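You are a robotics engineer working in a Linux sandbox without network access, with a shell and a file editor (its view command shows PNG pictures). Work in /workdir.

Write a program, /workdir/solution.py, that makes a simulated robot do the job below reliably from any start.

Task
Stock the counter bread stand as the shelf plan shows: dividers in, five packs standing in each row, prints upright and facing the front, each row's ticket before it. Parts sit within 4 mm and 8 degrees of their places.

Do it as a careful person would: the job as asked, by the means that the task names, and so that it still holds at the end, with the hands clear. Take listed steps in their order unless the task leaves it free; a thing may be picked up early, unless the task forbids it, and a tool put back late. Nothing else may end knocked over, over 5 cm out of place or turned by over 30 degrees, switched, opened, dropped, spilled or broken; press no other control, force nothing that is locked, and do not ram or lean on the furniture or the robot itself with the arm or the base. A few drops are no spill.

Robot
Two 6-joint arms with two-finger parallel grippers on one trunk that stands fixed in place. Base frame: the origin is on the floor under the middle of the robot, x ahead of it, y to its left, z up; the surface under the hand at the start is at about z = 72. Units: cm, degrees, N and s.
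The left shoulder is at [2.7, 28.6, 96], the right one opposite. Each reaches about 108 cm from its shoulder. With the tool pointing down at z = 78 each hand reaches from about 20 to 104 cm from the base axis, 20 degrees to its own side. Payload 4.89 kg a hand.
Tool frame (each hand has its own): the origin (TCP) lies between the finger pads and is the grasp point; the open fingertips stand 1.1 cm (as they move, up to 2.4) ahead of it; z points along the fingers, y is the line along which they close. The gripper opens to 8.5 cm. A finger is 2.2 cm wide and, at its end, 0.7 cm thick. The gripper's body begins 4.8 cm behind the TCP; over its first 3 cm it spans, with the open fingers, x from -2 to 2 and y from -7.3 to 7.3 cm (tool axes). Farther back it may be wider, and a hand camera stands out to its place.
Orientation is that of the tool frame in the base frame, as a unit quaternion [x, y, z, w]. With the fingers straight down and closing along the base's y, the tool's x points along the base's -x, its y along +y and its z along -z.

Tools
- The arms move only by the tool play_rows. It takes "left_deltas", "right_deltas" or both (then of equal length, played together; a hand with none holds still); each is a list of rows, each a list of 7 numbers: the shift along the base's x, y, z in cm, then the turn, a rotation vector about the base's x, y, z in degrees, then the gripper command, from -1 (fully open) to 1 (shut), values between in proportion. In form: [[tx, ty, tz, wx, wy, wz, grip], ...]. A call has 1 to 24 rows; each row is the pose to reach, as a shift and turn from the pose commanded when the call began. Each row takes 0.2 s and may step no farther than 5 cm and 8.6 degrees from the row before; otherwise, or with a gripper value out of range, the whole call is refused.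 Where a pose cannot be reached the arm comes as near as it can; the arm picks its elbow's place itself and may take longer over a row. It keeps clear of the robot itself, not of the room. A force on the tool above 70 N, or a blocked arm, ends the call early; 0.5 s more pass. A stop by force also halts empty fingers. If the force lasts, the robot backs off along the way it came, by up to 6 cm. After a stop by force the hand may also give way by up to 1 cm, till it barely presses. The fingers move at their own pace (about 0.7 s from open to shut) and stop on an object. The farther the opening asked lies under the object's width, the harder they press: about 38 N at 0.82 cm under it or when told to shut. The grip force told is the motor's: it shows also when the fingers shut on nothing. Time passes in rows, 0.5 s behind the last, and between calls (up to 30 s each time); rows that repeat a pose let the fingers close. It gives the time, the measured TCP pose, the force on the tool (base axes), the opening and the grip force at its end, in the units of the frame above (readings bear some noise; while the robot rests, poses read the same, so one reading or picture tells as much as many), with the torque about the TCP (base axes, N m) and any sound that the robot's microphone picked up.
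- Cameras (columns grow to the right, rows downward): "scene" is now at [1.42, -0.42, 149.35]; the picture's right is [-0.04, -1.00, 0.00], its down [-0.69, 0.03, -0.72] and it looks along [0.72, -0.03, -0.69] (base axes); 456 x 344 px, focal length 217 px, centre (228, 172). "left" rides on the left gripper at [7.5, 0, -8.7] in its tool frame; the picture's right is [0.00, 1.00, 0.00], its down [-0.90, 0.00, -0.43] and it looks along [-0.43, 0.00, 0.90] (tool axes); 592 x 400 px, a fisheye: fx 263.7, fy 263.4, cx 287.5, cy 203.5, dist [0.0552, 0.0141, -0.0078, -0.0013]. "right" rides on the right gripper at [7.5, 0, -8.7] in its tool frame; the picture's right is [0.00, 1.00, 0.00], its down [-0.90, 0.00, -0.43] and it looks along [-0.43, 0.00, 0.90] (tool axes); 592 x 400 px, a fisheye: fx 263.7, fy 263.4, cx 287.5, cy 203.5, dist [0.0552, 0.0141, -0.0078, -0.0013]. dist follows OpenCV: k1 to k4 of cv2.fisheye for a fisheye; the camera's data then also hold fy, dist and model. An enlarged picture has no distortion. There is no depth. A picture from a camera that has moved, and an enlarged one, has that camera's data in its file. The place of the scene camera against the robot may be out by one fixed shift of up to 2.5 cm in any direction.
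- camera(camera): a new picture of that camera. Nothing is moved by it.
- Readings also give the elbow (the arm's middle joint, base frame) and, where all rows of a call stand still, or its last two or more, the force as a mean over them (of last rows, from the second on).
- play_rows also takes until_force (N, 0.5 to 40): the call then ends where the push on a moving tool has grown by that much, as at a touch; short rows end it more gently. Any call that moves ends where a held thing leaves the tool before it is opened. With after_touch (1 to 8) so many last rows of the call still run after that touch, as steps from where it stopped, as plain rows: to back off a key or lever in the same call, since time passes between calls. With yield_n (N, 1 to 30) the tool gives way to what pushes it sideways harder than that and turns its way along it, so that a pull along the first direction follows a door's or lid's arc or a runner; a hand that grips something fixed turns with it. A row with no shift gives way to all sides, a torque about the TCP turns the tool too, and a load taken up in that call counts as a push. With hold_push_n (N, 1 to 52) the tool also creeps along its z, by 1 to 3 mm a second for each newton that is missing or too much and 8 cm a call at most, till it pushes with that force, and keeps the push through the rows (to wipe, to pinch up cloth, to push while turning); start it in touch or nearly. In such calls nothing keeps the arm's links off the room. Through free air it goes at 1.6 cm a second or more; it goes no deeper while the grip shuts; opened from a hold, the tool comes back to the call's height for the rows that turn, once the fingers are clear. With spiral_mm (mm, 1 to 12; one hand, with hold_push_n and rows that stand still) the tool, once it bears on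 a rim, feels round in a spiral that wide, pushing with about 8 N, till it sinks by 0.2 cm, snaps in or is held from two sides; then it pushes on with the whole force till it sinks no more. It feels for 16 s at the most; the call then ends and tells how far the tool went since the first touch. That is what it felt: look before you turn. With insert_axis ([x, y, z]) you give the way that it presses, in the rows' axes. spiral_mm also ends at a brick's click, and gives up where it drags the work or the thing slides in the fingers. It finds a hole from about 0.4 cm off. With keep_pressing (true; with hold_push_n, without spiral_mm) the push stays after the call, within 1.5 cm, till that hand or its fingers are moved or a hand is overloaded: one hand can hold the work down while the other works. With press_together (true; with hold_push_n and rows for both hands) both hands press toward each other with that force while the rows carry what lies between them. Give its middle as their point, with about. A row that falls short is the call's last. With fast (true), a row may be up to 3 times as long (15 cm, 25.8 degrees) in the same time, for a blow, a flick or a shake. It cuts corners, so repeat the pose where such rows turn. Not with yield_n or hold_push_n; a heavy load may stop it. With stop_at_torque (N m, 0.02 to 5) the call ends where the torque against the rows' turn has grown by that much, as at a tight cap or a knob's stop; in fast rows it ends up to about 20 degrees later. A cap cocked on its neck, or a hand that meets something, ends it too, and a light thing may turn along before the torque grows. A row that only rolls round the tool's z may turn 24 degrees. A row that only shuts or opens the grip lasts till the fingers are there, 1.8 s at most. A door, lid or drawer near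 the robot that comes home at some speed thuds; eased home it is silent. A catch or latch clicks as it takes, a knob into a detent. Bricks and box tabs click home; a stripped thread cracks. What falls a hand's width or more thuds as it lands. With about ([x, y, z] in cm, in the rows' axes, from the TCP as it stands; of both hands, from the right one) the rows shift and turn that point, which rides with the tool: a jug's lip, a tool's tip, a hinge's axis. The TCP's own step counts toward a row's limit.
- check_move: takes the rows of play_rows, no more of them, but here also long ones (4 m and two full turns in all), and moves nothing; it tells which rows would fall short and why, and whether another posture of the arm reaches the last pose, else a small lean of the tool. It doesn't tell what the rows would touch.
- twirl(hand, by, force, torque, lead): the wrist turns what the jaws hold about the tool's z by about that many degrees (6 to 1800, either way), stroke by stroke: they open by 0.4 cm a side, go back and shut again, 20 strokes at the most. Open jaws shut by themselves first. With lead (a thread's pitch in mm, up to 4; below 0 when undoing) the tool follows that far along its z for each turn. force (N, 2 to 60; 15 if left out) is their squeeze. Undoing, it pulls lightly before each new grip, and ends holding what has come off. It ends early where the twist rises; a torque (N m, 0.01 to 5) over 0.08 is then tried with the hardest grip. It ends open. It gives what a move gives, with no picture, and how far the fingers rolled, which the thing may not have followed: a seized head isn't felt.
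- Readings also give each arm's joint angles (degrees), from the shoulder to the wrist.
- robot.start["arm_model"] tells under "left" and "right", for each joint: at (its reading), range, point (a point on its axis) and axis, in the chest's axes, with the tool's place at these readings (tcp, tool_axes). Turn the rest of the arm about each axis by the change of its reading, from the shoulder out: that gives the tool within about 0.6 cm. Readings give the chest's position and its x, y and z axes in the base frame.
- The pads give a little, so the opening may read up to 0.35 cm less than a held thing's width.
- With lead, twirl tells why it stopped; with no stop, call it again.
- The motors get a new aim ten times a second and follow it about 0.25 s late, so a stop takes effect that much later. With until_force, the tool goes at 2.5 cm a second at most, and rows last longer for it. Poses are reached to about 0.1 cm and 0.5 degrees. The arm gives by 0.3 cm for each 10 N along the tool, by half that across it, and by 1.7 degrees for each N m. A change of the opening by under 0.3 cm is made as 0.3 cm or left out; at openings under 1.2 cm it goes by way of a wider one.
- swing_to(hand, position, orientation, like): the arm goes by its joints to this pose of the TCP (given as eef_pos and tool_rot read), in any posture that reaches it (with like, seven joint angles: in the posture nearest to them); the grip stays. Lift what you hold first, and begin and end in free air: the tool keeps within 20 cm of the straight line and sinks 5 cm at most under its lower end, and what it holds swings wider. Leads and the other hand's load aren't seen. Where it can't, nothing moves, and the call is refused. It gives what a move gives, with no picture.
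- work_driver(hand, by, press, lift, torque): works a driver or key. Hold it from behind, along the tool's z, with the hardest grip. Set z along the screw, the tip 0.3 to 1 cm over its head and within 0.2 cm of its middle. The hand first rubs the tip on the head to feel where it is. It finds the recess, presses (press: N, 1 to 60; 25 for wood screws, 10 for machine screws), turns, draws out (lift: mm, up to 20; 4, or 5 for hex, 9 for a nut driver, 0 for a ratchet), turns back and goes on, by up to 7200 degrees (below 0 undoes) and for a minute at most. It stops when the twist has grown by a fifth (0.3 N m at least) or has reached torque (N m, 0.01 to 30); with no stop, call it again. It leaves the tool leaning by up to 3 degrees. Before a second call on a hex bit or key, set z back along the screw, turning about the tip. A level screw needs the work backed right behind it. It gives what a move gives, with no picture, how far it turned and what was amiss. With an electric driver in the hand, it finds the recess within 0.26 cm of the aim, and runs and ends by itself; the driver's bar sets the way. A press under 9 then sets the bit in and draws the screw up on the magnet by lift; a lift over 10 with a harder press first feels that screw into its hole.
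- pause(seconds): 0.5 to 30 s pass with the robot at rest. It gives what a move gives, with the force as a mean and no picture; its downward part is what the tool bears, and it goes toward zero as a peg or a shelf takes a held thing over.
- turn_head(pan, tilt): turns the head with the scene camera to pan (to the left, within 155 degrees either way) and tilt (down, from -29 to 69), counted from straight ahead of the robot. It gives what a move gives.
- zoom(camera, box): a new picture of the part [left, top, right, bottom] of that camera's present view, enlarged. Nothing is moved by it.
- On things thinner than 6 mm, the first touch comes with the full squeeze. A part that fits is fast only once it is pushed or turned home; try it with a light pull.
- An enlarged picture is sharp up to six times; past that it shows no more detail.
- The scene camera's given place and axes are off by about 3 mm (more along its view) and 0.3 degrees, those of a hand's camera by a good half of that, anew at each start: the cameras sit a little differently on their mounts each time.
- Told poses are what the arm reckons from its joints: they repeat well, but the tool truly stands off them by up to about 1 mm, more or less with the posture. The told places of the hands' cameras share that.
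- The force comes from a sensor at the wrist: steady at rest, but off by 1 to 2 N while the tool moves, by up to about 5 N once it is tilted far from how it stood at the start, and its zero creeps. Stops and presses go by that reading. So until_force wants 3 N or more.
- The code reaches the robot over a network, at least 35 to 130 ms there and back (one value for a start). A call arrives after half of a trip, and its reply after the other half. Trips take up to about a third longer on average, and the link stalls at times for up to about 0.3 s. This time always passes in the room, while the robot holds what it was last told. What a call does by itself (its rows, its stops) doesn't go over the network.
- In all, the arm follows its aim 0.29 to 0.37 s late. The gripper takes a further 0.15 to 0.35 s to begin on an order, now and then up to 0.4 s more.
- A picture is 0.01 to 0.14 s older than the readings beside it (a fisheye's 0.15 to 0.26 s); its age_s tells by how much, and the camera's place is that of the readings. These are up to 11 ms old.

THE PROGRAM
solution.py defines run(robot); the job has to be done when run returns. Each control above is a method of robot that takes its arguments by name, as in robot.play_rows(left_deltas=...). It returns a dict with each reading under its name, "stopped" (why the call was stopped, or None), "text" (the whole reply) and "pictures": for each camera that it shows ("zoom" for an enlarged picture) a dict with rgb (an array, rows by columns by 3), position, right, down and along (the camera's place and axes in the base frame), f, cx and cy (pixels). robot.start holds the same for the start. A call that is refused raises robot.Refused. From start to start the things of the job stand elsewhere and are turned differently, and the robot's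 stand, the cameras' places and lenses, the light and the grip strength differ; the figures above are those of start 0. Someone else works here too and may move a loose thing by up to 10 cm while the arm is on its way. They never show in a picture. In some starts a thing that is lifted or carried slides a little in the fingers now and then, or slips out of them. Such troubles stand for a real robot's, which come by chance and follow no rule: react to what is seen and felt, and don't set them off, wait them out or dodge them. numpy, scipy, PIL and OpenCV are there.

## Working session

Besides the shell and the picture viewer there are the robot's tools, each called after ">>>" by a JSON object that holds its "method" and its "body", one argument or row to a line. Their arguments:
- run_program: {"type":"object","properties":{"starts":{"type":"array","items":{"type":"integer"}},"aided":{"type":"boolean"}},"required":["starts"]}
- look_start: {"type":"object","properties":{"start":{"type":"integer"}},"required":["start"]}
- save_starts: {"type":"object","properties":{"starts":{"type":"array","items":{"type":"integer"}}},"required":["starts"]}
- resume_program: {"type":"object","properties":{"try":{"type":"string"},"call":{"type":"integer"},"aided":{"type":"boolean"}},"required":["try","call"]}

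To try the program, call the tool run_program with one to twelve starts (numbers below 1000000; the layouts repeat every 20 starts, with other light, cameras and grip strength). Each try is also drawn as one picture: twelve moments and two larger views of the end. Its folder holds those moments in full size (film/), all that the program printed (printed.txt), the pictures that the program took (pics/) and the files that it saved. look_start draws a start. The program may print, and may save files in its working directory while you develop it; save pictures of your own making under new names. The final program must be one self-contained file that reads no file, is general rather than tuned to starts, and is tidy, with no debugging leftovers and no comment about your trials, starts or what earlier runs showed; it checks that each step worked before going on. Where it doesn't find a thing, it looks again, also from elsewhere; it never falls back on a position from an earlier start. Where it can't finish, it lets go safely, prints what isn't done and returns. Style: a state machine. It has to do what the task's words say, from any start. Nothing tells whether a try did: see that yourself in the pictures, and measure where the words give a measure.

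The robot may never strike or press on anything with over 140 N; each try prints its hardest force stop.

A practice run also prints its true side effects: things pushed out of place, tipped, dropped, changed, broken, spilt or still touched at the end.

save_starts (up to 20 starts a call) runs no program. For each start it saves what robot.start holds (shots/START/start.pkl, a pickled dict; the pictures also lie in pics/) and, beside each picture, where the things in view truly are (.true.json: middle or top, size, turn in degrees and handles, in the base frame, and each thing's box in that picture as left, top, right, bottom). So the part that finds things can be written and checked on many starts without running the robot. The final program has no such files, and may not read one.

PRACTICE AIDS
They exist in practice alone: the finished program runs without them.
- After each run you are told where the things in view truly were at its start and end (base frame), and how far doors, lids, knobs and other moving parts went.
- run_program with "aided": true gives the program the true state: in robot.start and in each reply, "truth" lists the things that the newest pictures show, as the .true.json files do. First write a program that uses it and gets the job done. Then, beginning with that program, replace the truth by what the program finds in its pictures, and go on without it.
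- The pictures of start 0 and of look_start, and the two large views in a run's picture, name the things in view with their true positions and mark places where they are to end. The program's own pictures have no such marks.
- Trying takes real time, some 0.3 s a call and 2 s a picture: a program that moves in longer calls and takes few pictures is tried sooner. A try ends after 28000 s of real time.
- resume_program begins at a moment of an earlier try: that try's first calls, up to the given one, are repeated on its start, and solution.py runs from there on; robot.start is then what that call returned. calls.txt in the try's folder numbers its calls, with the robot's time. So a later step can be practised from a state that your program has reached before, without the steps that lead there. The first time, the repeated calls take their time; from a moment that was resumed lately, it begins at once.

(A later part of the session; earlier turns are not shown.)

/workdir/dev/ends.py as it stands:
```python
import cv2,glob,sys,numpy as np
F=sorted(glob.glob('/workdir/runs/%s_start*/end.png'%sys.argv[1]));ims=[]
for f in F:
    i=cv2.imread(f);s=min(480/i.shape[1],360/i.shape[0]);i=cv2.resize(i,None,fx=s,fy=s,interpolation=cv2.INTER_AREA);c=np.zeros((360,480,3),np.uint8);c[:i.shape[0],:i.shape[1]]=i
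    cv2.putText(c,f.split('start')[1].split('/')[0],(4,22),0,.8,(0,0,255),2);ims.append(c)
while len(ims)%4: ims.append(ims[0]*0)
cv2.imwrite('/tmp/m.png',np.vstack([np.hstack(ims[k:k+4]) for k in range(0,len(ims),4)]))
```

>>> {"method": "run_program", "body": {
  "starts": [74,75,76,77,78,79,80,81,82,103,104,85]
}}

```text
start 74: the program ran to its end; ended at 1122 s after 515 calls; force stops 0; side effects: none; picture: runs/039_start74/film.png
truly, at the start (base frame, cm): counter bread stand middle [72.4, 1.0, 76.0], turned -95.0 degrees; row divider middle [73.6, -42.6, 75.3], turned -73.0 degrees; row divider middle [74.6, -46.0, 75.3], turned -73.0 degrees; fresh soft roll pack middle [60.9, -29.9, 75.7], turned -91.0 degrees; fresh soft roll pack middle [66.1, -29.9, 75.7], turned -91.0 degrees; fresh soft roll pack middle [71.3, -29.9, 75.7], turned -91.0 degrees; fresh soft roll pack middle [76.5, -29.9, 75.7], turned -91.0 degrees; fresh soft roll pack middle [81.6, -29.9, 75.7], turned -91.0 degrees; soft roll ticket middle [96.0, -43.8, 75.0], turned -99.0 degrees; fresh milk roll pack middle [74.5, 47.5, 75.7], turned -108.0 degrees; fresh milk roll pack middle [79.4, 46.0, 75.7], turned -108.0 degrees; fresh milk roll pack middle [84.4, 44.4, 75.7], turned -108.0 degrees; fresh milk roll pack middle [89.4, 42.8, 75.7], turned -108.0 degrees; fresh milk roll pack middle [94.2, 41.3, 75.7], turned -108.0 degrees; milk roll ticket middle [98.5, -28.8, 75.0], turned -99.0 degrees; fresh bean roll pack middle [70.7, 35.6, 75.7], turned -108.0 degrees
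truly, at the end (base frame, cm): counter bread stand middle [72.4, 1.0, 76.0], turned -95.0 degrees; row divider middle [74.9, 7.1, 76.9], turned -95.0 degrees; row divider middle [73.8, -5.4, 76.9], turned -95.0 degrees; fresh soft roll pack middle [82.2, 12.7, 77.7], turned -95.0 degrees; fresh soft roll pack middle [78.6, 13.1, 77.7], turned -95.0 degrees; fresh soft roll pack middle [75.1, 13.4, 77.7], turned -94.0 degrees; fresh soft roll pack middle [71.5, 13.7, 77.7], turned -94.0 degrees; fresh soft roll pack middle [67.9, 13.9, 77.7], turned -95.0 degrees; soft roll ticket middle [61.3, 14.6, 75.0], turned -95.0 degrees; fresh milk roll pack middle [81.1, 0.2, 77.7], turned -95.0 degrees; fresh milk roll pack middle [77.5, 0.5, 77.7], turned -94.0 degrees; fresh milk roll pack middle [73.9, 0.9, 77.7], turned -94.0 degrees; fresh milk roll pack middle [70.3, 1.3, 77.7], turned -93.0 degrees; fresh milk roll pack middle [66.7, 1.5, 77.7], turned -94.0 degrees; milk roll ticket middle [60.2, 2.0, 75.0], turned -95.0 degrees; fresh bean roll pack middle [80.0, -12.3, 77.7], turned -95.0 degrees
The stand is stocked.

start 75: the program ran to its end; ended at 1106 s after 498 calls; force stops 0; side effects: none; picture: runs/039_start75/film.png
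truly, at the start (base frame, cm): counter bread stand middle [75.9, 1.5, 76.0], turned -93.0 degrees; row divider middle [67.8, -40.7, 75.3], turned -79.0 degrees; row divider middle [68.5, -44.2, 75.3], turned -79.0 degrees; fresh soft roll pack middle [62.0, -29.9, 75.7], turned -88.0 degrees; fresh soft roll pack middle [67.2, -29.7, 75.7], turned -88.0 degrees; fresh soft roll pack middle [72.4, -29.4, 75.7], turned -88.0 degrees; fresh soft roll pack middle [77.5, -29.2, 75.7], turned -88.0 degrees; fresh soft roll pack middle [82.7, -29.0, 75.7], turned -88.0 degrees; soft roll ticket middle [94.6, -45.1, 75.0], turned -74.0 degrees; fresh milk roll pack middle [74.2, 48.6, 75.7], turned -109.0 degrees; fresh milk roll pack middle [79.2, 46.9, 75.7], turned -109.0 degrees; fresh milk roll pack middle [84.1, 45.3, 75.7], turned -109.0 degrees; fresh milk roll pack middle [89.0, 43.6, 75.7], turned -109.0 degrees; fresh milk roll pack middle [93.9, 42.0, 75.7], turned -110.0 degrees; milk roll ticket middle [90.4, -30.5, 75.0], turned -74.0 degrees; fresh bean roll pack middle [70.2, 36.8, 75.7], turned -109.0 degrees
truly, at the end (base frame, cm): counter bread stand middle [75.9, 1.5, 76.0], turned -93.0 degrees; row divider middle [78.2, 7.7, 76.9], turned -93.0 degrees; row divider middle [77.5, -4.9, 76.9], turned -93.0 degrees; fresh soft roll pack middle [85.3, 13.7, 77.7], turned -92.0 degrees; fresh soft roll pack middle [81.7, 13.8, 77.7], turned -92.0 degrees; fresh soft roll pack middle [78.1, 14.0, 77.7], turned -92.0 degrees; fresh soft roll pack middle [74.5, 14.3, 77.7], turned -91.0 degrees; fresh soft roll pack middle [70.9, 14.4, 77.7], turned -93.0 degrees; soft roll ticket middle [64.4, 14.8, 75.0], turned -94.0 degrees; fresh milk roll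 pack middle [84.6, 1.1, 77.7], turned -92.0 degrees; fresh milk roll pack middle [81.0, 1.3, 77.7], turned -92.0 degrees; fresh milk roll pack middle [77.4, 1.4, 77.7], turned -91.0 degrees; fresh milk roll pack middle [73.8, 1.7, 77.7], turned -91.0 degrees; fresh milk roll pack middle [70.2, 1.9, 77.7], turned -91.0 degrees; milk roll ticket middle [63.7, 2.2, 75.0], turned -93.0 degrees; fresh bean roll pack middle [83.9, -11.6, 77.7], turned -93.0 degrees
The stand is stocked.

start 76: the program ran to its end; ended at 1193 s after 522 calls; force stops 0; side effects: none; picture: runs/039_start76/film.png
truly, at the start (base frame, cm): counter bread stand middle [76.9, -0.8, 76.0], turned -92.0 degrees; row divider middle [71.7, -39.3, 75.3], turned -84.0 degrees; row divider middle [72.1, -42.9, 75.3], turned -84.0 degrees; fresh soft roll pack middle [63.1, -28.7, 75.7], turned -90.0 degrees; fresh soft roll pack middle [68.2, -28.7, 75.7], turned -90.0 degrees; fresh soft roll pack middle [73.4, -28.7, 75.7], turned -90.0 degrees; fresh soft roll pack middle [78.7, -28.7, 75.7], turned -90.0 degrees; fresh soft roll pack middle [83.8, -28.7, 75.7], turned -91.0 degrees; soft roll ticket middle [91.8, -42.9, 75.0], turned -101.0 degrees; fresh milk roll pack middle [64.7, 42.6, 75.7], turned -78.0 degrees; fresh milk roll pack middle [69.8, 43.7, 75.7], turned -78.0 degrees; fresh milk roll pack middle [74.8, 44.8, 75.7], turned -78.0 degrees; fresh milk roll pack middle [79.9, 45.9, 75.7], turned -78.0 degrees; fresh milk roll pack middle [84.9, 47.0, 75.7], turned -79.0 degrees; milk roll ticket middle [94.8, -28.0, 75.0], turned -101.0 degrees; fresh bean roll pack middle [67.3, 30.4, 75.7], turned -78.0 degrees
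truly, at the end (base frame, cm): counter bread stand middle [76.9, -0.8, 76.0], turned -92.0 degrees; row divider middle [79.0, 5.4, 76.9], turned -92.0 degrees; row divider middle [78.6, -7.2, 76.9], turned -92.0 degrees; fresh soft roll pack middle [86.0, 11.6, 77.7], turned -93.0 degrees; fresh soft roll pack middle [82.4, 11.5, 77.7], turned -91.0 degrees; fresh soft roll pack middle [78.8, 11.7, 77.7], turned -91.0 degrees; fresh soft roll pack middle [75.2, 11.8, 77.7], turned -91.0 degrees; fresh soft roll pack middle [71.6, 12.1, 77.7], turned -91.0 degrees; soft roll ticket middle [65.1, 12.2, 75.0], turned -92.0 degrees; fresh milk roll pack middle [85.6, -1.3, 77.7], turned -91.0 degrees; fresh milk roll pack middle [82.0, -1.0, 77.7], turned -91.0 degrees; fresh milk roll pack middle [78.4, -0.9, 77.7], turned -90.0 degrees; fresh milk roll pack middle [74.8, -0.7, 77.7], turned -90.0 degrees; fresh milk roll pack middle [71.2, -0.5, 77.7], turned -90.0 degrees; milk roll ticket middle [64.6, -0.3, 75.0], turned -92.0 degrees; fresh bean roll pack middle [85.1, -13.8, 77.7], turned -92.0 degrees
The stand is stocked.

start 77: the program ran to its end; ended at 1123 s after 489 calls; force stops 0; side effects: none; picture: runs/039_start77/film.png
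truly, at the start (base frame, cm): counter bread stand middle [81.2, 2.2, 76.0], turned -91.0 degrees; row divider middle [74.1, -42.1, 75.3], turned -102.0 degrees; row divider middle [73.4, -45.7, 75.3], turned -102.0 degrees; fresh soft roll pack middle [65.0, -28.9, 75.7], turned -86.0 degrees; fresh soft roll pack middle [70.1, -28.5, 75.7], turned -86.0 degrees; fresh soft roll pack middle [75.3, -28.0, 75.7], turned -86.0 degrees; fresh soft roll pack middle [80.5, -27.6, 75.7], turned -86.0 degrees; fresh soft roll pack middle [85.6, -27.2, 75.7], turned -86.0 degrees; soft roll ticket middle [102.0, -37.9, 75.0], turned -75.0 degrees; fresh milk roll pack middle [63.9, 42.5, 75.7], turned -90.0 degrees; fresh milk roll pack middle [69.1, 42.5, 75.7], turned -91.0 degrees; fresh milk roll pack middle [74.3, 42.4, 75.7], turned -90.0 degrees; fresh milk roll pack middle [79.5, 42.4, 75.7], turned -90.0 degrees; fresh milk roll pack middle [84.6, 42.4, 75.7], turned -91.0 degrees; milk roll ticket middle [98.0, -23.2, 75.0], turned -75.0 degrees; fresh bean roll pack middle [63.9, 30.0, 75.7], turned -90.0 degrees
truly, at the end (base frame, cm): counter bread stand middle [81.2, 2.2, 76.0], turned -91.0 degrees; row divider middle [83.1, 8.5, 76.9], turned -91.0 degrees; row divider middle [83.0, -4.1, 76.9], turned -91.0 degrees; fresh soft roll pack middle [90.0, 14.9, 77.7], turned -91.0 degrees; fresh soft roll pack middle [86.4, 14.7, 77.7], turned -90.0 degrees; fresh soft roll pack middle [82.8, 14.8, 77.7], turned -90.0 degrees; fresh soft roll pack middle [79.2, 14.8, 77.7], turned -90.0 degrees; fresh soft roll pack middle [75.6, 14.9, 77.7], turned -89.0 degrees; soft roll ticket middle [69.1, 14.9, 75.0], turned -90.0 degrees; fresh milk roll pack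 middle [89.9, 2.1, 77.7], turned -90.0 degrees; fresh milk roll pack middle [86.2, 2.2, 77.7], turned -89.0 degrees; fresh milk roll pack middle [82.7, 2.3, 77.7], turned -89.0 degrees; fresh milk roll pack middle [79.1, 2.2, 77.7], turned -88.0 degrees; fresh milk roll pack middle [75.5, 2.4, 77.7], turned -88.0 degrees; milk roll ticket middle [68.9, 2.4, 75.0], turned -91.0 degrees; fresh bean roll pack middle [89.8, -10.5, 77.7], turned -90.0 degrees
The stand is stocked.

start 78: the program ran to its end; ended at 1235 s after 513 calls; force stops 0; side effects: none; picture: runs/039_start78/film.png
truly, at the start (base frame, cm): counter bread stand middle [76.9, -10.0, 76.0], turned -86.0 degrees; row divider middle [71.0, -53.1, 75.3], turned -69.0 degrees; row divider middle [72.3, -56.5, 75.3], turned -69.0 degrees; fresh soft roll pack middle [61.9, -40.4, 75.7], turned -85.0 degrees; fresh soft roll pack middle [67.1, -39.9, 75.7], turned -85.0 degrees; fresh soft roll pack middle [72.3, -39.4, 75.7], turned -85.0 degrees; fresh soft roll pack middle [77.5, -38.9, 75.7], turned -85.0 degrees; fresh soft roll pack middle [82.5, -38.4, 75.7], turned -86.0 degrees; soft roll ticket middle [94.8, -54.5, 75.0], turned -71.0 degrees; fresh milk roll pack middle [68.9, 33.2, 75.7], turned -71.0 degrees; fresh milk roll pack middle [73.8, 35.0, 75.7], turned -71.0 degrees; fresh milk roll pack middle [78.7, 36.7, 75.7], turned -71.0 degrees; fresh milk roll pack middle [83.6, 38.4, 75.7], turned -71.0 degrees; fresh milk roll pack middle [88.4, 40.1, 75.7], turned -71.0 degrees; milk roll ticket middle [89.9, -40.1, 75.0], turned -71.0 degrees; fresh bean roll pack middle [73.0, 21.4, 75.7], turned -71.0 degrees
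truly, at the end (base frame, cm): counter bread stand middle [76.9, -10.0, 76.0], turned -86.0 degrees; row divider middle [78.3, -3.5, 76.9], turned -85.0 degrees; row divider middle [79.3, -16.1, 76.9], turned -86.0 degrees; fresh soft roll pack middle [84.6, 3.4, 77.7], turned -86.0 degrees; fresh soft roll pack middle [81.0, 3.0, 77.7], turned -85.0 degrees; fresh soft roll pack middle [77.4, 2.7, 77.7], turned -85.0 degrees; fresh soft roll pack middle [73.9, 2.3, 77.7], turned -84.0 degrees; fresh soft roll pack middle [70.3, 2.1, 77.7], turned -84.0 degrees; soft roll ticket middle [63.7, 1.6, 75.0], turned -85.0 degrees; fresh milk roll pack middle [85.6, -9.4, 77.7], turned -85.0 degrees; fresh milk roll pack middle [82.0, -9.6, 77.7], turned -84.0 degrees; fresh milk roll pack middle [78.4, -9.8, 77.7], turned -84.0 degrees; fresh milk roll pack middle [74.8, -10.2, 77.7], turned -84.0 degrees; fresh milk roll pack middle [71.2, -10.3, 77.7], turned -84.0 degrees; milk roll ticket middle [64.7, -10.9, 75.0], turned -86.0 degrees; fresh bean roll pack middle [86.6, -21.8, 77.7], turned -86.0 degrees
The stand is stocked.

start 79: the program ran to its end; ended at 1175 s after 498 calls; force stops 0; side effects: none; picture: runs/039_start79/film.png
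truly, at the start (base frame, cm): counter bread stand middle [73.7, -8.9, 76.0], turned -87.0 degrees; row divider middle [75.3, -52.2, 75.3], turned -117.0 degrees; row divider middle [73.7, -55.4, 75.3], turned -117.0 degrees; fresh soft roll pack middle [64.9, -38.4, 75.7], turned -86.0 degrees; fresh soft roll pack middle [70.0, -38.0, 75.7], turned -86.0 degrees; fresh soft roll pack middle [75.2, -37.6, 75.7], turned -86.0 degrees; fresh soft roll pack middle [80.4, -37.2, 75.7], turned -86.0 degrees; fresh soft roll pack middle [85.5, -36.9, 75.7], turned -87.0 degrees; soft roll ticket middle [95.5, -50.6, 75.0], turned -103.0 degrees; fresh milk roll pack middle [67.8, 33.7, 75.7], turned -88.0 degrees; fresh milk roll pack middle [73.0, 33.9, 75.7], turned -88.0 degrees; fresh milk roll pack middle [78.2, 34.2, 75.7], turned -88.0 degrees; fresh milk roll pack middle [83.4, 34.4, 75.7], turned -88.0 degrees; fresh milk roll pack middle [88.5, 34.7, 75.7], turned -88.0 degrees; milk roll ticket middle [99.0, -35.8, 75.0], turned -103.0 degrees; fresh bean roll pack middle [68.4, 21.2, 75.7], turned -88.0 degrees
truly, at the end (base frame, cm): counter bread stand middle [73.7, -9.0, 76.0], turned -87.0 degrees; row divider middle [75.3, -2.5, 76.9], turned -87.0 degrees; row divider middle [75.9, -15.2, 76.9], turned -87.0 degrees; fresh soft roll pack middle [81.8, 4.1, 77.7], turned -87.0 degrees; fresh soft roll pack middle [78.2, 3.9, 77.7], turned -87.0 degrees; fresh soft roll pack middle [74.7, 3.7, 77.7], turned -87.0 degrees; fresh soft roll pack middle [71.1, 3.5, 77.7], turned -86.0 degrees; fresh soft roll pack middle [67.5, 3.4, 77.7], turned -86.0 degrees; soft roll ticket middle [60.9, 3.1, 75.0], turned -87.0 degrees; fresh milk roll pack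 middle [82.3, -8.7, 77.7], turned -87.0 degrees; fresh milk roll pack middle [78.7, -8.8, 77.7], turned -86.0 degrees; fresh milk roll pack middle [75.1, -8.8, 77.7], turned -86.0 degrees; fresh milk roll pack middle [71.5, -9.0, 77.7], turned -85.0 degrees; fresh milk roll pack middle [67.9, -9.2, 77.7], turned -86.0 degrees; milk roll ticket middle [61.4, -9.5, 75.0], turned -88.0 degrees; fresh bean roll pack middle [83.0, -21.0, 77.7], turned -88.0 degrees
The stand is stocked.

start 80: the program ran to its end; ended at 1832 s after 788 calls; force stops 0; side effects: none; picture: runs/039_start80/film.png
truly, at the start (base frame, cm): counter bread stand middle [76.9, -5.4, 76.0], turned -95.0 degrees; row divider middle [80.9, -47.7, 75.3], turned -74.0 degrees; row divider middle [81.9, -51.1, 75.3], turned -74.0 degrees; fresh soft roll pack middle [68.1, -35.3, 75.7], turned -86.0 degrees; fresh soft roll pack middle [73.3, -34.9, 75.7], turned -86.0 degrees; fresh soft roll pack middle [78.5, -34.4, 75.7], turned -86.0 degrees; fresh soft roll pack middle [83.7, -34.0, 75.7], turned -86.0 degrees; fresh soft roll pack middle [88.8, -33.6, 75.7], turned -86.0 degrees; soft roll ticket middle [98.6, -41.4, 75.0], turned -122.0 degrees; fresh milk roll pack middle [69.3, 40.8, 75.7], turned -88.0 degrees; fresh milk roll pack middle [74.5, 41.0, 75.7], turned -88.0 degrees; fresh milk roll pack middle [79.6, 41.3, 75.7], turned -88.0 degrees; fresh milk roll pack middle [84.8, 41.5, 75.7], turned -88.0 degrees; fresh milk roll pack middle [89.9, 41.8, 75.7], turned -88.0 degrees; milk roll ticket middle [106.7, -28.5, 75.0], turned -122.0 degrees; fresh bean roll pack middle [69.8, 28.3, 75.7], turned -88.0 degrees
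truly, at the end (base frame, cm): counter bread stand middle [76.9, -5.4, 76.0], turned -95.0 degrees; row divider middle [79.4, 0.7, 76.9], turned -95.0 degrees; row divider middle [78.3, -11.8, 76.9], turned -95.0 degrees; fresh soft roll pack middle [86.7, 6.4, 77.7], turned -95.0 degrees; fresh soft roll pack middle [83.1, 6.6, 77.7], turned -95.0 degrees; fresh soft roll pack middle [79.5, 6.9, 77.7], turned -94.0 degrees; fresh soft roll pack middle [75.9, 7.4, 77.7], turned -94.0 degrees; fresh soft roll pack middle [72.3, 7.6, 77.7], turned -94.0 degrees; soft roll ticket middle [65.8, 8.2, 75.0], turned -95.0 degrees; fresh milk roll pack middle [85.6, -6.2, 77.7], turned -96.0 degrees; fresh milk roll pack middle [82.0, -5.9, 77.7], turned -95.0 degrees; fresh milk roll pack middle [78.4, -5.7, 77.7], turned -95.0 degrees; fresh milk roll pack middle [74.9, -5.3, 77.7], turned -95.0 degrees; fresh milk roll pack middle [71.3, -4.8, 77.7], turned -94.0 degrees; milk roll ticket middle [64.7, -4.3, 75.0], turned -96.0 degrees; fresh bean roll pack middle [84.5, -18.7, 77.7], turned -95.0 degrees
Trouble: the pink ticket cannot change hands.
Not done: pink ticket.

start 81: the program ran to its end; ended at 1211 s after 533 calls; force stops 0; side effects: none; picture: runs/039_start81/film.png
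truly, at the start (base frame, cm): counter bread stand middle [83.8, -2.9, 76.0], turned -90.0 degrees; row divider middle [74.5, -49.7, 75.3], turned -102.0 degrees; row divider middle [73.7, -53.3, 75.3], turned -102.0 degrees; fresh soft roll pack middle [62.1, -34.8, 75.7], turned -94.0 degrees; fresh soft roll pack middle [67.3, -35.1, 75.7], turned -94.0 degrees; fresh soft roll pack middle [72.4, -35.4, 75.7], turned -94.0 degrees; fresh soft roll pack middle [77.6, -35.7, 75.7], turned -94.0 degrees; fresh soft roll pack middle [82.7, -36.0, 75.7], turned -94.0 degrees; soft roll ticket middle [96.5, -42.3, 75.0], turned -108.0 degrees; fresh milk roll pack middle [65.0, 38.3, 75.7], turned -76.0 degrees; fresh milk roll pack middle [70.0, 39.5, 75.7], turned -76.0 degrees; fresh milk roll pack middle [75.0, 40.8, 75.7], turned -76.0 degrees; fresh milk roll pack middle [80.1, 42.1, 75.7], turned -76.0 degrees; fresh milk roll pack middle [85.1, 43.3, 75.7], turned -77.0 degrees; milk roll ticket middle [101.2, -27.9, 75.0], turned -108.0 degrees; fresh bean roll pack middle [68.0, 26.1, 75.7], turned -76.0 degrees
truly, at the end (base frame, cm): counter bread stand middle [83.8, -2.9, 76.0], turned -90.0 degrees; row divider middle [85.7, 3.4, 76.9], turned -90.0 degrees; row divider middle [85.7, -9.1, 76.9], turned -90.0 degrees; fresh soft roll pack middle [92.4, 9.7, 77.7], turned -89.0 degrees; fresh soft roll pack middle [88.8, 9.8, 77.7], turned -89.0 degrees; fresh soft roll pack middle [85.2, 9.7, 77.7], turned -89.0 degrees; fresh soft roll pack middle [81.6, 9.6, 77.7], turned -89.0 degrees; fresh soft roll pack middle [78.0, 9.6, 77.7], turned -88.0 degrees; soft roll ticket middle [71.5, 9.6, 75.0], turned -89.0 degrees; fresh milk roll pack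 middle [92.5, -2.8, 77.7], turned -89.0 degrees; fresh milk roll pack middle [88.9, -2.8, 77.7], turned -89.0 degrees; fresh milk roll pack middle [85.3, -3.0, 77.7], turned -88.0 degrees; fresh milk roll pack middle [81.7, -2.9, 77.7], turned -88.0 degrees; fresh milk roll pack middle [78.1, -2.9, 77.7], turned -88.0 degrees; milk roll ticket middle [71.5, -3.0, 75.0], turned -90.0 degrees; fresh bean roll pack middle [92.5, -15.4, 77.7], turned -90.0 degrees
The stand is stocked.

start 82: the program ran to its end; ended at 1184 s after 533 calls; force stops 0; side effects: none; picture: runs/039_start82/film.png
truly, at the start (base frame, cm): counter bread stand middle [71.9, 0.7, 76.0], turned -93.0 degrees; row divider middle [71.8, -44.5, 75.3], turned -78.0 degrees; row divider middle [72.5, -48.1, 75.3], turned -78.0 degrees; fresh soft roll pack middle [59.1, -28.6, 75.7], turned -96.0 degrees; fresh soft roll pack middle [64.3, -29.1, 75.7], turned -95.0 degrees; fresh soft roll pack middle [69.4, -29.5, 75.7], turned -95.0 degrees; fresh soft roll pack middle [74.6, -30.0, 75.7], turned -96.0 degrees; fresh soft roll pack middle [79.7, -30.4, 75.7], turned -96.0 degrees; soft roll ticket middle [89.2, -46.0, 75.0], turned -92.0 degrees; fresh milk roll pack middle [73.2, 46.4, 75.7], turned -102.0 degrees; fresh milk roll pack middle [78.3, 45.3, 75.7], turned -102.0 degrees; fresh milk roll pack middle [83.4, 44.3, 75.7], turned -102.0 degrees; fresh milk roll pack middle [88.5, 43.2, 75.7], turned -102.0 degrees; fresh milk roll pack middle [93.5, 42.2, 75.7], turned -103.0 degrees; milk roll ticket middle [89.7, -30.8, 75.0], turned -92.0 degrees; fresh bean roll pack middle [70.7, 34.1, 75.7], turned -102.0 degrees
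truly, at the end (base frame, cm): counter bread stand middle [71.9, 0.7, 76.0], turned -93.0 degrees; row divider middle [74.1, 6.9, 76.9], turned -93.0 degrees; row divider middle [73.4, -5.6, 76.9], turned -93.0 degrees; fresh soft roll pack middle [81.3, 12.8, 77.7], turned -93.0 degrees; fresh soft roll pack middle [77.7, 13.1, 77.7], turned -92.0 degrees; fresh soft roll pack middle [74.1, 13.2, 77.7], turned -92.0 degrees; fresh soft roll pack middle [70.5, 13.4, 77.7], turned -92.0 degrees; fresh soft roll pack middle [66.9, 13.7, 77.7], turned -92.0 degrees; soft roll ticket middle [60.3, 14.0, 75.0], turned -93.0 degrees; fresh milk roll pack middle [80.6, 0.2, 77.7], turned -94.0 degrees; fresh milk roll pack middle [77.0, 0.4, 77.7], turned -92.0 degrees; fresh milk roll pack middle [73.4, 0.7, 77.7], turned -92.0 degrees; fresh milk roll pack middle [69.8, 0.8, 77.7], turned -91.0 degrees; fresh milk roll pack middle [66.2, 1.1, 77.7], turned -91.0 degrees; milk roll ticket middle [59.6, 1.4, 75.0], turned -93.0 degrees; fresh bean roll pack middle [79.8, -12.5, 77.7], turned -93.0 degrees
The stand is stocked.

start 103: the program ran to its end; ended at 1565 s after 632 calls; force stops 0; side effects: none; picture: runs/039_start103/film.png
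truly, at the start (base frame, cm): counter bread stand middle [82.2, 1.1, 76.0], turned 170.0 degrees; row divider middle [79.6, -39.9, 75.3], turned -81.0 degrees; row divider middle [80.1, -43.4, 75.3], turned -81.0 degrees; fresh soft roll pack middle [67.1, -25.4, 75.7], turned -87.0 degrees; fresh soft roll pack middle [72.3, -25.1, 75.7], turned -87.0 degrees; fresh soft roll pack middle [77.4, -24.8, 75.7], turned -87.0 degrees; fresh soft roll pack middle [82.6, -24.4, 75.7], turned -87.0 degrees; fresh soft roll pack middle [87.7, -24.1, 75.7], turned -87.0 degrees; soft roll ticket middle [98.0, -35.5, 75.0], turned -123.0 degrees; fresh milk roll pack middle [73.0, 43.0, 75.7], turned -91.0 degrees; fresh milk roll pack middle [78.2, 42.9, 75.7], turned -92.0 degrees; fresh milk roll pack middle [83.4, 42.8, 75.7], turned -91.0 degrees; fresh milk roll pack middle [88.6, 42.7, 75.7], turned -91.0 degrees; fresh milk roll pack middle [93.7, 42.6, 75.7], turned -92.0 degrees; milk roll ticket middle [106.3, -22.7, 75.0], turned -123.0 degrees; fresh bean roll pack middle [72.7, 30.5, 75.7], turned -91.0 degrees
truly, at the end (base frame, cm): counter bread stand middle [82.2, 1.1, 76.0], turned 170.0 degrees; row divider middle [88.1, -1.9, 76.9], turned -10.0 degrees; row divider middle [75.6, 0.3, 76.9], turned 170.0 degrees; fresh soft roll pack middle [93.1, -9.7, 77.7], turned 170.0 degrees; fresh soft roll pack middle [93.7, -6.1, 77.7], turned 169.0 degrees; fresh soft roll pack middle [94.3, -2.6, 77.7], turned 169.0 degrees; fresh soft roll pack middle [95.0, 0.9, 77.7], turned 170.0 degrees; fresh soft roll pack middle [95.6, 4.5, 77.7], turned 169.0 degrees; soft roll ticket middle [96.7, 11.0, 75.0], turned 171.0 degrees; fresh milk roll pack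 middle [80.9, -7.5, 77.7], turned 171.0 degrees; fresh milk roll pack middle [81.4, -3.9, 77.7], turned 171.0 degrees; fresh milk roll pack middle [82.1, -0.4, 77.7], turned 172.0 degrees; fresh milk roll pack middle [82.7, 3.2, 77.7], turned 172.0 degrees; fresh milk roll pack middle [83.3, 6.7, 77.7], turned 172.0 degrees; milk roll ticket middle [84.3, 13.2, 75.0], turned 170.0 degrees; fresh bean roll pack middle [68.4, -5.4, 77.7], turned 170.0 degrees
The stand is stocked.

start 104: the program ran to its end; ended at 1282 s after 536 calls; force stops 0; side effects: none; picture: runs/039_start104/film.png
truly, at the start (base frame, cm): counter bread stand middle [78.3, -0.5, 76.0], turned -171.0 degrees; row divider middle [71.1, -39.1, 75.3], turned -118.0 degrees; row divider middle [69.4, -42.3, 75.3], turned -118.0 degrees; fresh soft roll pack middle [60.6, -24.9, 75.7], turned -90.0 degrees; fresh soft roll pack middle [65.8, -24.8, 75.7], turned -90.0 degrees; fresh soft roll pack middle [71.0, -24.7, 75.7], turned -90.0 degrees; fresh soft roll pack middle [76.2, -24.7, 75.7], turned -90.0 degrees; fresh soft roll pack middle [81.3, -24.6, 75.7], turned -90.0 degrees; soft roll ticket middle [95.4, -38.7, 75.0], turned -86.0 degrees; fresh milk roll pack middle [71.6, 41.9, 75.7], turned -82.0 degrees; fresh milk roll pack middle [76.8, 42.7, 75.7], turned -82.0 degrees; fresh milk roll pack middle [81.9, 43.4, 75.7], turned -82.0 degrees; fresh milk roll pack middle [87.0, 44.2, 75.7], turned -82.0 degrees; fresh milk roll pack middle [92.1, 44.9, 75.7], turned -83.0 degrees; milk roll ticket middle [94.3, -23.6, 75.0], turned -86.0 degrees; fresh bean roll pack middle [73.4, 29.5, 75.7], turned -82.0 degrees
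truly, at the end (base frame, cm): counter bread stand middle [78.3, -0.5, 76.0], turned -171.0 degrees; row divider middle [84.8, -1.4, 76.9], turned -171.0 degrees; row divider middle [72.3, -3.3, 76.9], turned -171.0 degrees; fresh soft roll pack middle [92.2, -7.1, 77.7], turned -171.0 degrees; fresh soft roll pack middle [91.7, -3.5, 77.7], turned -170.0 degrees; fresh soft roll pack middle [91.0, 0.1, 77.7], turned -170.0 degrees; fresh soft roll pack middle [90.5, 3.6, 77.7], turned -171.0 degrees; fresh soft roll pack middle [89.8, 7.1, 77.7], turned -171.0 degrees; soft roll ticket middle [88.8, 13.7, 75.0], turned -171.0 degrees; fresh milk roll pack middle [79.7, -9.0, 77.7], turned -171.0 degrees; fresh milk roll pack middle [79.1, -5.5, 77.7], turned -170.0 degrees; fresh milk roll pack middle [78.7, -1.9, 77.7], turned -170.0 degrees; fresh milk roll pack middle [78.1, 1.7, 77.7], turned -170.0 degrees; fresh milk roll pack middle [77.5, 5.3, 77.7], turned -169.0 degrees; milk roll ticket middle [76.4, 11.6, 75.0], turned -171.0 degrees; fresh bean roll pack middle [67.3, -11.0, 77.7], turned -172.0 degrees
The stand is stocked.

start 85: the program ran to its end; ended at 1112 s after 480 calls; force stops 0; side effects: none; picture: runs/039_start85/film.png
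truly, at the start (base frame, cm): counter bread stand middle [69.8, -15.9, 76.0], turned -89.0 degrees; row divider middle [68.3, -59.9, 75.3], turned -97.0 degrees; row divider middle [67.8, -63.5, 75.3], turned -97.0 degrees; fresh soft roll pack middle [57.2, -45.4, 75.7], turned -89.0 degrees; fresh soft roll pack middle [62.4, -45.4, 75.7], turned -89.0 degrees; fresh soft roll pack middle [67.6, -45.3, 75.7], turned -89.0 degrees; fresh soft roll pack middle [72.8, -45.2, 75.7], turned -89.0 degrees; fresh soft roll pack middle [77.9, -45.1, 75.7], turned -90.0 degrees; soft roll ticket middle [91.4, -56.2, 75.0], turned -117.0 degrees; fresh milk roll pack middle [58.0, 26.0, 75.7], turned -67.0 degrees; fresh milk roll pack middle [62.8, 28.0, 75.7], turned -67.0 degrees; fresh milk roll pack middle [67.6, 30.1, 75.7], turned -67.0 degrees; fresh milk roll pack middle [72.3, 32.1, 75.7], turned -67.0 degrees; fresh milk roll pack middle [77.0, 34.1, 75.7], turned -68.0 degrees; milk roll ticket middle [98.4, -42.7, 75.0], turned -117.0 degrees; fresh bean roll pack middle [62.9, 14.5, 75.7], turned -67.0 degrees
truly, at the end (base frame, cm): counter bread stand middle [69.8, -15.9, 76.0], turned -89.0 degrees; row divider middle [71.6, -9.6, 76.9], turned -89.0 degrees; row divider middle [71.8, -22.2, 76.9], turned -89.0 degrees; fresh soft roll pack middle [78.3, -3.2, 77.7], turned -90.0 degrees; fresh soft roll pack middle [74.7, -3.2, 77.7], turned -89.0 degrees; fresh soft roll pack middle [71.2, -3.4, 77.7], turned -89.0 degrees; fresh soft roll pack middle [67.6, -3.4, 77.7], turned -89.0 degrees; fresh soft roll pack middle [64.0, -3.5, 77.7], turned -89.0 degrees; soft roll ticket middle [57.4, -3.5, 75.0], turned -89.0 degrees; fresh milk roll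 pack middle [78.4, -15.7, 77.7], turned -88.0 degrees; fresh milk roll pack middle [74.8, -15.9, 77.7], turned -88.0 degrees; fresh milk roll pack middle [71.3, -15.9, 77.7], turned -88.0 degrees; fresh milk roll pack middle [67.7, -15.9, 77.7], turned -87.0 degrees; fresh milk roll pack middle [64.0, -16.1, 77.7], turned -87.0 degrees; milk roll ticket middle [57.5, -16.1, 75.0], turned -89.0 degrees; fresh bean roll pack middle [78.6, -28.3, 77.7], turned -89.0 degrees
The stand is stocked.
```

```bash
cd /workdir/dev; python s.py 039 2>&1 | cut -c1-260 | head -60; python ends.py 039
```

```text
039_start103 find 7 appr 27 grasp 27 lean 0 0 | stop:lean@9 stop:feel_slot@17
039_start104 find 7 appr 23 grasp 23 lean 0 0 |
039_start74 find 9 appr 21 grasp 20 lean 0 0 |
039_start75 find 7 appr 20 grasp 20 lean 0 0 |
039_start76 find 7 appr 22 grasp 22 lean 0 0 | stop:carry@11 lost@11 slide@18:1.1/0.81
039_start77 find 7 appr 20 grasp 20 lean 0 0 | stop:lean@12
039_start78 find 8 appr 22 grasp 22 lean 0 0 | back_out@18 slide@18:0.6/0.74 stop:feel_slot@18
039_start79 find 7 appr 20 grasp 20 lean 0 0 | stop:lean@7 stop:feel_slot@18
039_start80 find 8 appr 28 grasp 24 lean 0 0 | back_out@1 sag@1:4.58 back_out@1 sag@1:4.55 back_out@1 sag@1:4.82 back_out@1 sag@1:4.78 back_out@1 sag@1:4.53 back_out@1 sag@1:4.54 back_out@1 sag@1:4.51
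039_start81 find 7 appr 21 grasp 21 lean 0 0 |
039_start82 find 7 appr 20 grasp 20 lean 0 0 |
039_start85 find 7 appr 20 grasp 20 lean 0 0 |
```

View /tmp/m.png

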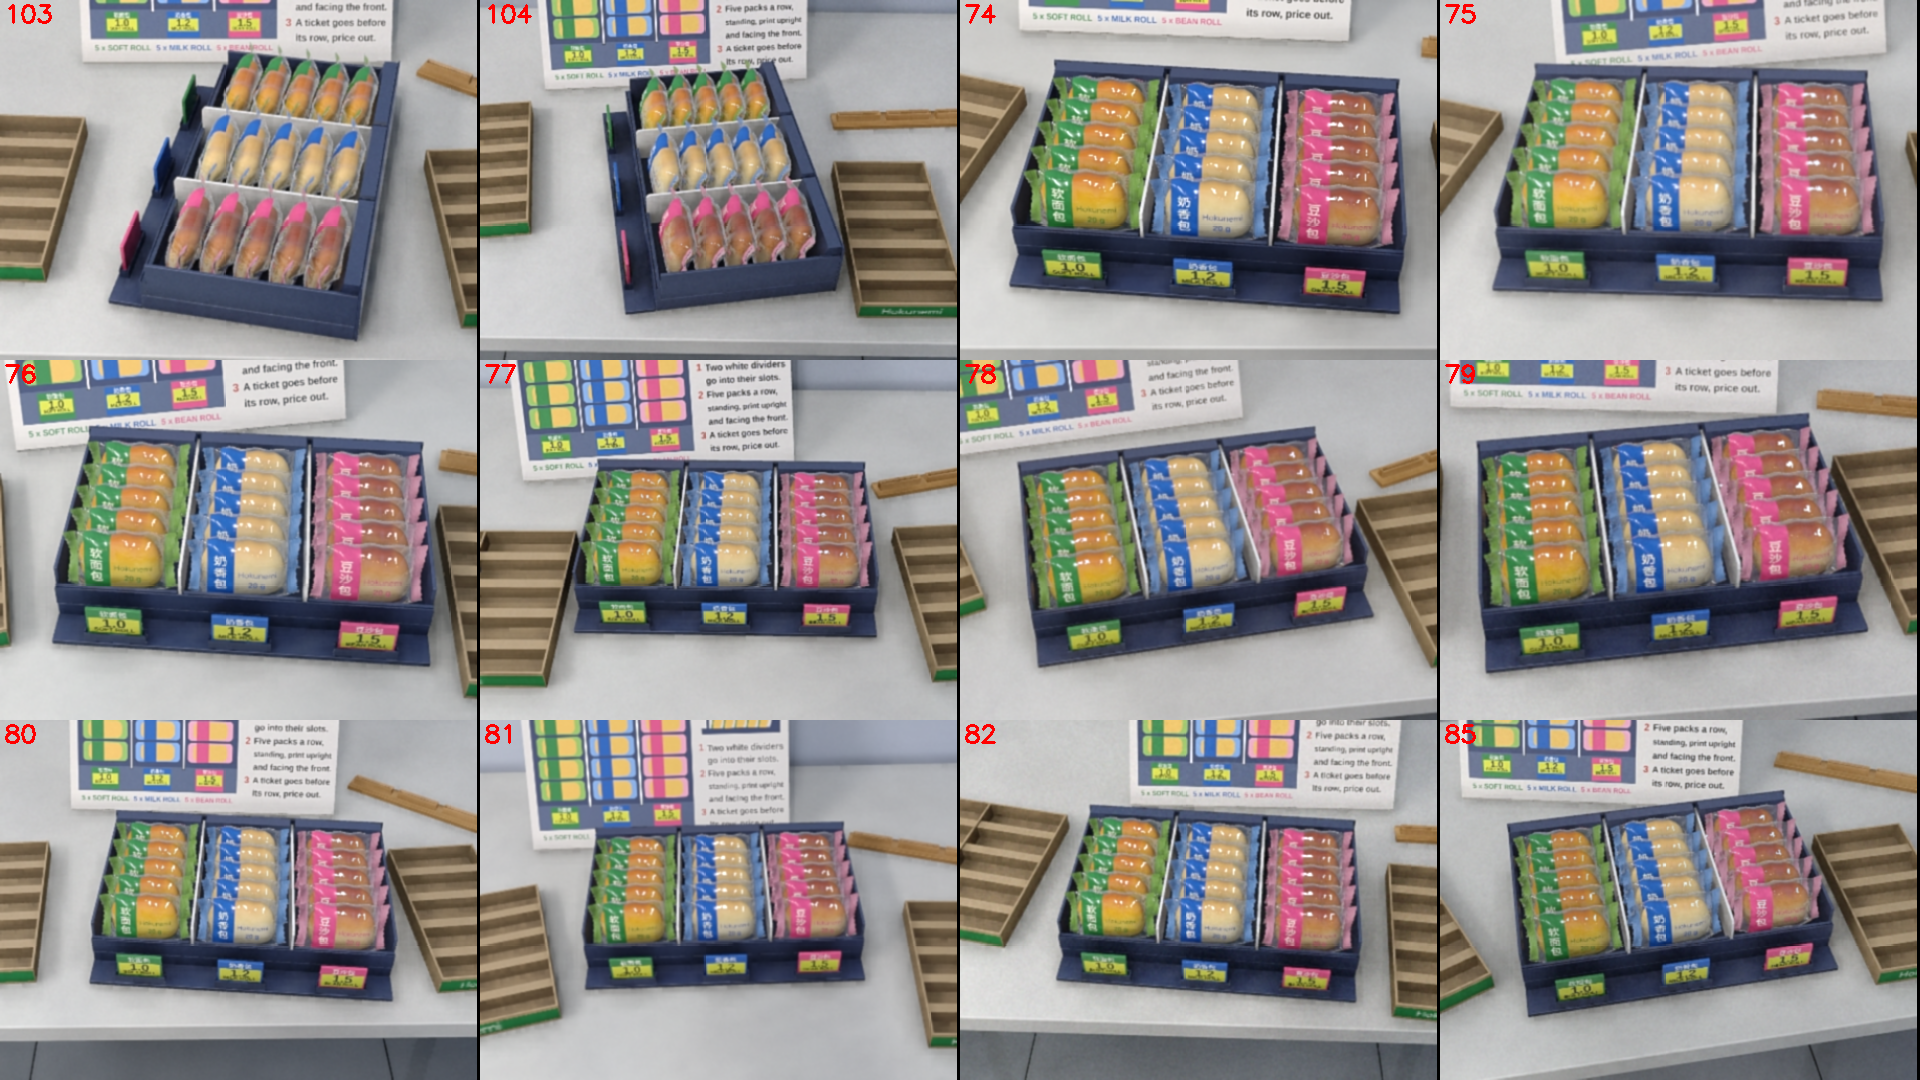

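```bash
cd /workdir/dev; cat k.py | head -40; python k.py '039_start80' 2>&1 | wc -l;  python k.py '039_start80' 2>&1 | tail -75 | cut -c1-200
```

```text
# compact log: k.py RUN [from to]
import sys,re,glob
for d in sorted(glob.glob('/workdir/runs/%s/res.txt'%sys.argv[1])):
    o=[d.split('/')[3]];lo,hi=(map(int,sys.argv[2:4]) if len(sys.argv)>2 else (0,1e9));call=0
    for l in open(d):
        w=l.split()
        if l[0]!=' ' and 'call' in w: call=int(w[w.index('call')+1])
        if not lo<=call<=hi: continue
        if l[0]!=' ':
            if w[0] in('prepare','survey','read_plan','true_up','choose','judge','enter','real','feel_wall','release','aim') or (w[0]=='END' and 'divider' not in l): continue
            o.append(l.strip() if w[0]=='END' else ('\n' if w[0] in('approach','lost') else '')+w[0]+('@%d'%call if w[0] in('approach','lost') else ''))
        elif w[0]=='view': v=w[1]
        elif w[0]=='part':
            m=re.match(r' +part (\w+ ?[a-z]*) (\S+) at \[(.*?)\] roll,lean \[(.*?)\] yaw (\S+)(?: err \[(.*?)\].*tilt (\d+))?',l)
            f=lambda s,n=0:','.join('%.*f'%(n,float(x)) for x in s.split())
            o.append('{v%s %s (%s) r%s y%s%s}'%(v,f(m[2],1),f(m[3]),f(m[4]),f(m[5]),' e%.1f t%s'%(sum(float(x)**2 for x in m[6].split())**.5,m[7]) if m[6] else ''))
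        elif w[0] in('leg','seize','drag','DROP','sag','wall','THUD','revised','disturbed'): o.append('<'+re.sub(r' +',' ',' '.join(w[:6 if w[0] in('leg','drag','revised','disturbed') else 4 if w[0]=='seize' else 2]))+'>')
    print(*o)
31
039_start80 find 
approach@34 <leg right 0 0.48 0.0 0> {v9 1.0 (8,-42,3) r-0,-0 y21} grasp <seize 0.0 0.29 23.7> carry align {v10 0.7 (2,0,14) r-0,0 y0} perch <sag 0.06> <wall 0.21> insert verify {v11 1.0 (2,6,5) r-0,0
approach@60 <leg right 0 0.39 0.0 0> {v13 1.0 (9,-45,3) r0,-0 y21} grasp <seize 0.0 0.29 23.6> carry align {v14 0.7 (2,0,14) r0,0 y0} perch <sag 0.66> <wall -0.15> insert back_out carry align {v15 0.6
lost@212 trace {v33 60.9 (2,-8,6) r-56,78 y-91} 
approach@218 <leg left 12 10.36 0.0 0.0> grasp <seize 0.0 5.0 16.5> carry check_offer take_over <seize 0.0 0.32 23.4> carry align {v34 0.7 (2,0,14) r0,0 y1} perch <sag -0.01> <wall 0.25> insert verify
approach@255 <leg right 4 1.67 0.0 0> {v37 1.0 (-6,-30,4) r0,16 y9} grasp <seize 0.0 3.49 3.9> carry align {v38 0.8 (8,2,14) r-0,4 y-0} insert verify {v39 0.8 (8,13,6) r0,-2 y0} lean {v40 0.8 (9,13,6)
approach@276 <leg right 2 1.15 0.0 0> {v41 1.0 (-2,-30,4) r0,16 y9} grasp <seize 0.0 3.49 4.5> carry align {v42 0.8 (4,1,14) r0,2 y1} insert verify {v43 0.8 (4,13,6) r0,-2 y0} lean {v44 0.9 (5,13,6) r
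approach@297 <leg right 0 0.57 0.0 0> {v45 1.0 (4,-29,4) r0,17 y9} grasp <seize 0.0 3.49 4.6> carry align {v46 0.8 (0,-1,14) r0,6 y1} insert verify {v47 0.8 (0,12,6) r0,-1 y1} lean {v48 0.8 (1,12,6) r
approach@318 <leg right 0 0.58 0.0 0> {v49 1.0 (8,-28,4) r0,18 y8} grasp <seize 0.0 3.53 4.4> carry align {v50 0.7 (-3,-1,14) r0,6 y0} insert verify {v51 0.8 (-3,13,6) r-0,-1 y1} lean {v52 0.8 (-2,13,
approach@341 <leg right 0 0.58 0.0 0> {v53 1.0 (13,-27,4) r0,18 y9} grasp <seize 0.0 3.64 6.2> carry align {v54 0.7 (-7,-1,14) r0,16 y0} insert verify {v55 0.8 (-7,12,6) r-0,-1 y2} lean {v56 0.8 (-6,1
approach@377 <leg right 4 2.09 0.0 0> {v58 1.0 (-10,33,4) r0,15 y7} grasp <seize 0.0 3.49 4.0> carry align {v59 0.8 (8,-10,14) r0,2 y0} insert verify {v60 0.8 (8,-13,6) r0,-2 y0} lean {v61 0.8 (9,-13,
approach@400 <leg right 8 2.99 0.0 0> {v62 1.0 (-5,34,4) r-0,16 y7} grasp <seize 0.0 3.49 6.4> carry align {v63 0.8 (4,-7,14) r0,2 y1} insert verify {v64 0.9 (4,-13,6) r0,-2 y0} lean {v65 0.9 (5,-13,6
approach@421 <leg left 3 1.85 0.0 0> {v66 1.0 (0,34,4) r0,17 y6} grasp <seize 0.0 3.46 6.4> carry align {v67 0.5 (1,-4,14) r-0,-2 y0} insert verify {v68 0.7 (0,-13,6) r0,-0 y1} lean {v69 0.8 (1,-13,6)
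approach@445 <leg left 0 1.25 0.0 0> {v70 1.0 (5,35,4) r0,18 y6} grasp <seize 0.0 3.49 4.1> carry align {v71 0.6 (-3,-14,14) r-0,2 y0} insert verify {v72 0.8 (-3,-13,6) r0,0 y0} lean {v73 0.8 (-2,-13,
approach@466 <leg left 0 0.72 0.0 0> {v74 1.0 (10,36,4) r0,18 y6} grasp <seize 0.0 3.49 4.9> carry align {v75 0.6 (-7,-14,14) r0,1 y0} insert verify {v76 0.8 (-7,-13,6) r0,0 y1} lean {v77 0.7 (-6,-13,
approach@489 <leg left 3 1.86 0.0 0> {v79 1.0 (-12,45,4) r-0,13 y5} grasp <seize 0.0 3.35 5.0> carry align {v80 0.4 (8,-4,14) r0,3 y-0} insert verify {v81 0.6 (7,0,6) r0,-0 y2} lean {v82 0.7 (8,0,6) r
approach@516 <leg left 0 0.7 0.0 0> {v84 1.0 (-7,46,4) r0,16 y5} grasp <seize 0.0 3.46 4.5> carry align {v85 0.5 (4,-1,14) r-0,6 y1} insert verify {v86 0.7 (4,0,6) r0,-1 y1} lean {v87 0.7 (5,0,6) r0,2
approach@543 <leg left 0 0.48 0.0 0> {v89 1.0 (-2,47,4) r0,17 y6} grasp <seize 0.0 3.38 5.2> carry align {v90 0.5 (1,-1,14) r-0,2 y1} insert verify {v91 0.8 (0,-0,6) r0,-2 y2} lean {v92 0.7 (1,-0,6) r
approach@564 <leg left 0 0.48 0.0 0> {v93 1.0 (3,47,4) r0,19 y6} grasp <seize 0.0 3.38 4.4> carry align {v94 0.5 (-3,-1,14) r0,3 y1} insert verify {v95 0.7 (-3,-0,6) r0,-2 y2} lean {v96 0.7 (-2,-0,6) 
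approach@590 <leg left 0 0.47 0.0 0> {v98 1.0 (8,48,4) r0,18 y6} grasp <seize 0.0 3.46 4.7> carry align {v99 0.6 (-7,-1,14) r-1,8 y0} insert verify {v100 0.8 (-7,0,6) r0,-2 y1} lean {v101 0.7 (-6,0,6)
approach@626 <leg right 2 1.5 0.0 0> {v106 1.0 (24,-34,3) r-0,2 y-27} grasp <seize 0.0 0.4 25.0> carry align {v107 0.9 (-12,2,14) r0,0 y0} insert verify {v108 0.9 (-12,13,3) r-0,-1 y-0} tick_off find 
approach@643 <leg right 5 7.54 0.0 0> {v110 1.0 (31,-20,3) r0,-0 y-28} grasp <seize 0.0 0.4 25.2> carry align {v111 0.8 (-12,-4,15) r0,-0 y1} insert verify {v112 0.9 (-12,-13,3) r0,-2 y-0} 
approach@659 <leg right 0 0.63 0.0 0> {v113 1.0 (-12,-12,3) r1,-0 y-1} grasp <seize 0.0 0.4 24.9> carry align {v114 0.8 (-12,-1,14) r-0,-0 y1} insert verify {v115 0.9 (-12,0,3) r0,-1 y-0} tick_off fin
approach@676 <leg right 4 2.3 0.0 0> {v117 1.0 (28,-27,3) r0,-0 y-28} grasp <seize 0.0 0.4 24.9> carry align {v118 0.9 (-12,-7,14) r-0,-0 y0} back_out 
lost@686 trace {v121 12.2 (-12,-13,3) r-0,176 y-178} 
approach@692 drag <drag 19.25 36.33 [-1.35 2.68] 2.02> trace {v124 11.6 (-12,-12,3) r-0,177 y-179} 
approach@705 <leg left 20 14.15 0.0 0.33> grasp <seize 0.0 6.34 27.8> trace {v127 12.1 (-12,-13,3) r0,176 y-179} 
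approach@722 drag <drag 19.53 38.0 [-1.35 2.68] 2.09> trace {v130 12.0 (-12,-12,3) r-0,176 y-180} 
approach@735 drag <drag 19.42 37.33 [-1.3 2.7] 2.08> trace {v133 12.4 (-12,-13,3) r0,177 y-180} 
approach@748 drag <drag 19.36 37.0 [-1.29 2.71] 2.1> trace {v136 12.2 (-12,-12,3) r-0,177 y-179} 
approach@761 <leg right 30 19.36 -0.45 37.0> grasp <seize 0.0 0.43 25.6> carry check_offer {v139 23.0 (-9,5,31) r-3,-161 y-34} give_up inspect <disturbed []> finish
```

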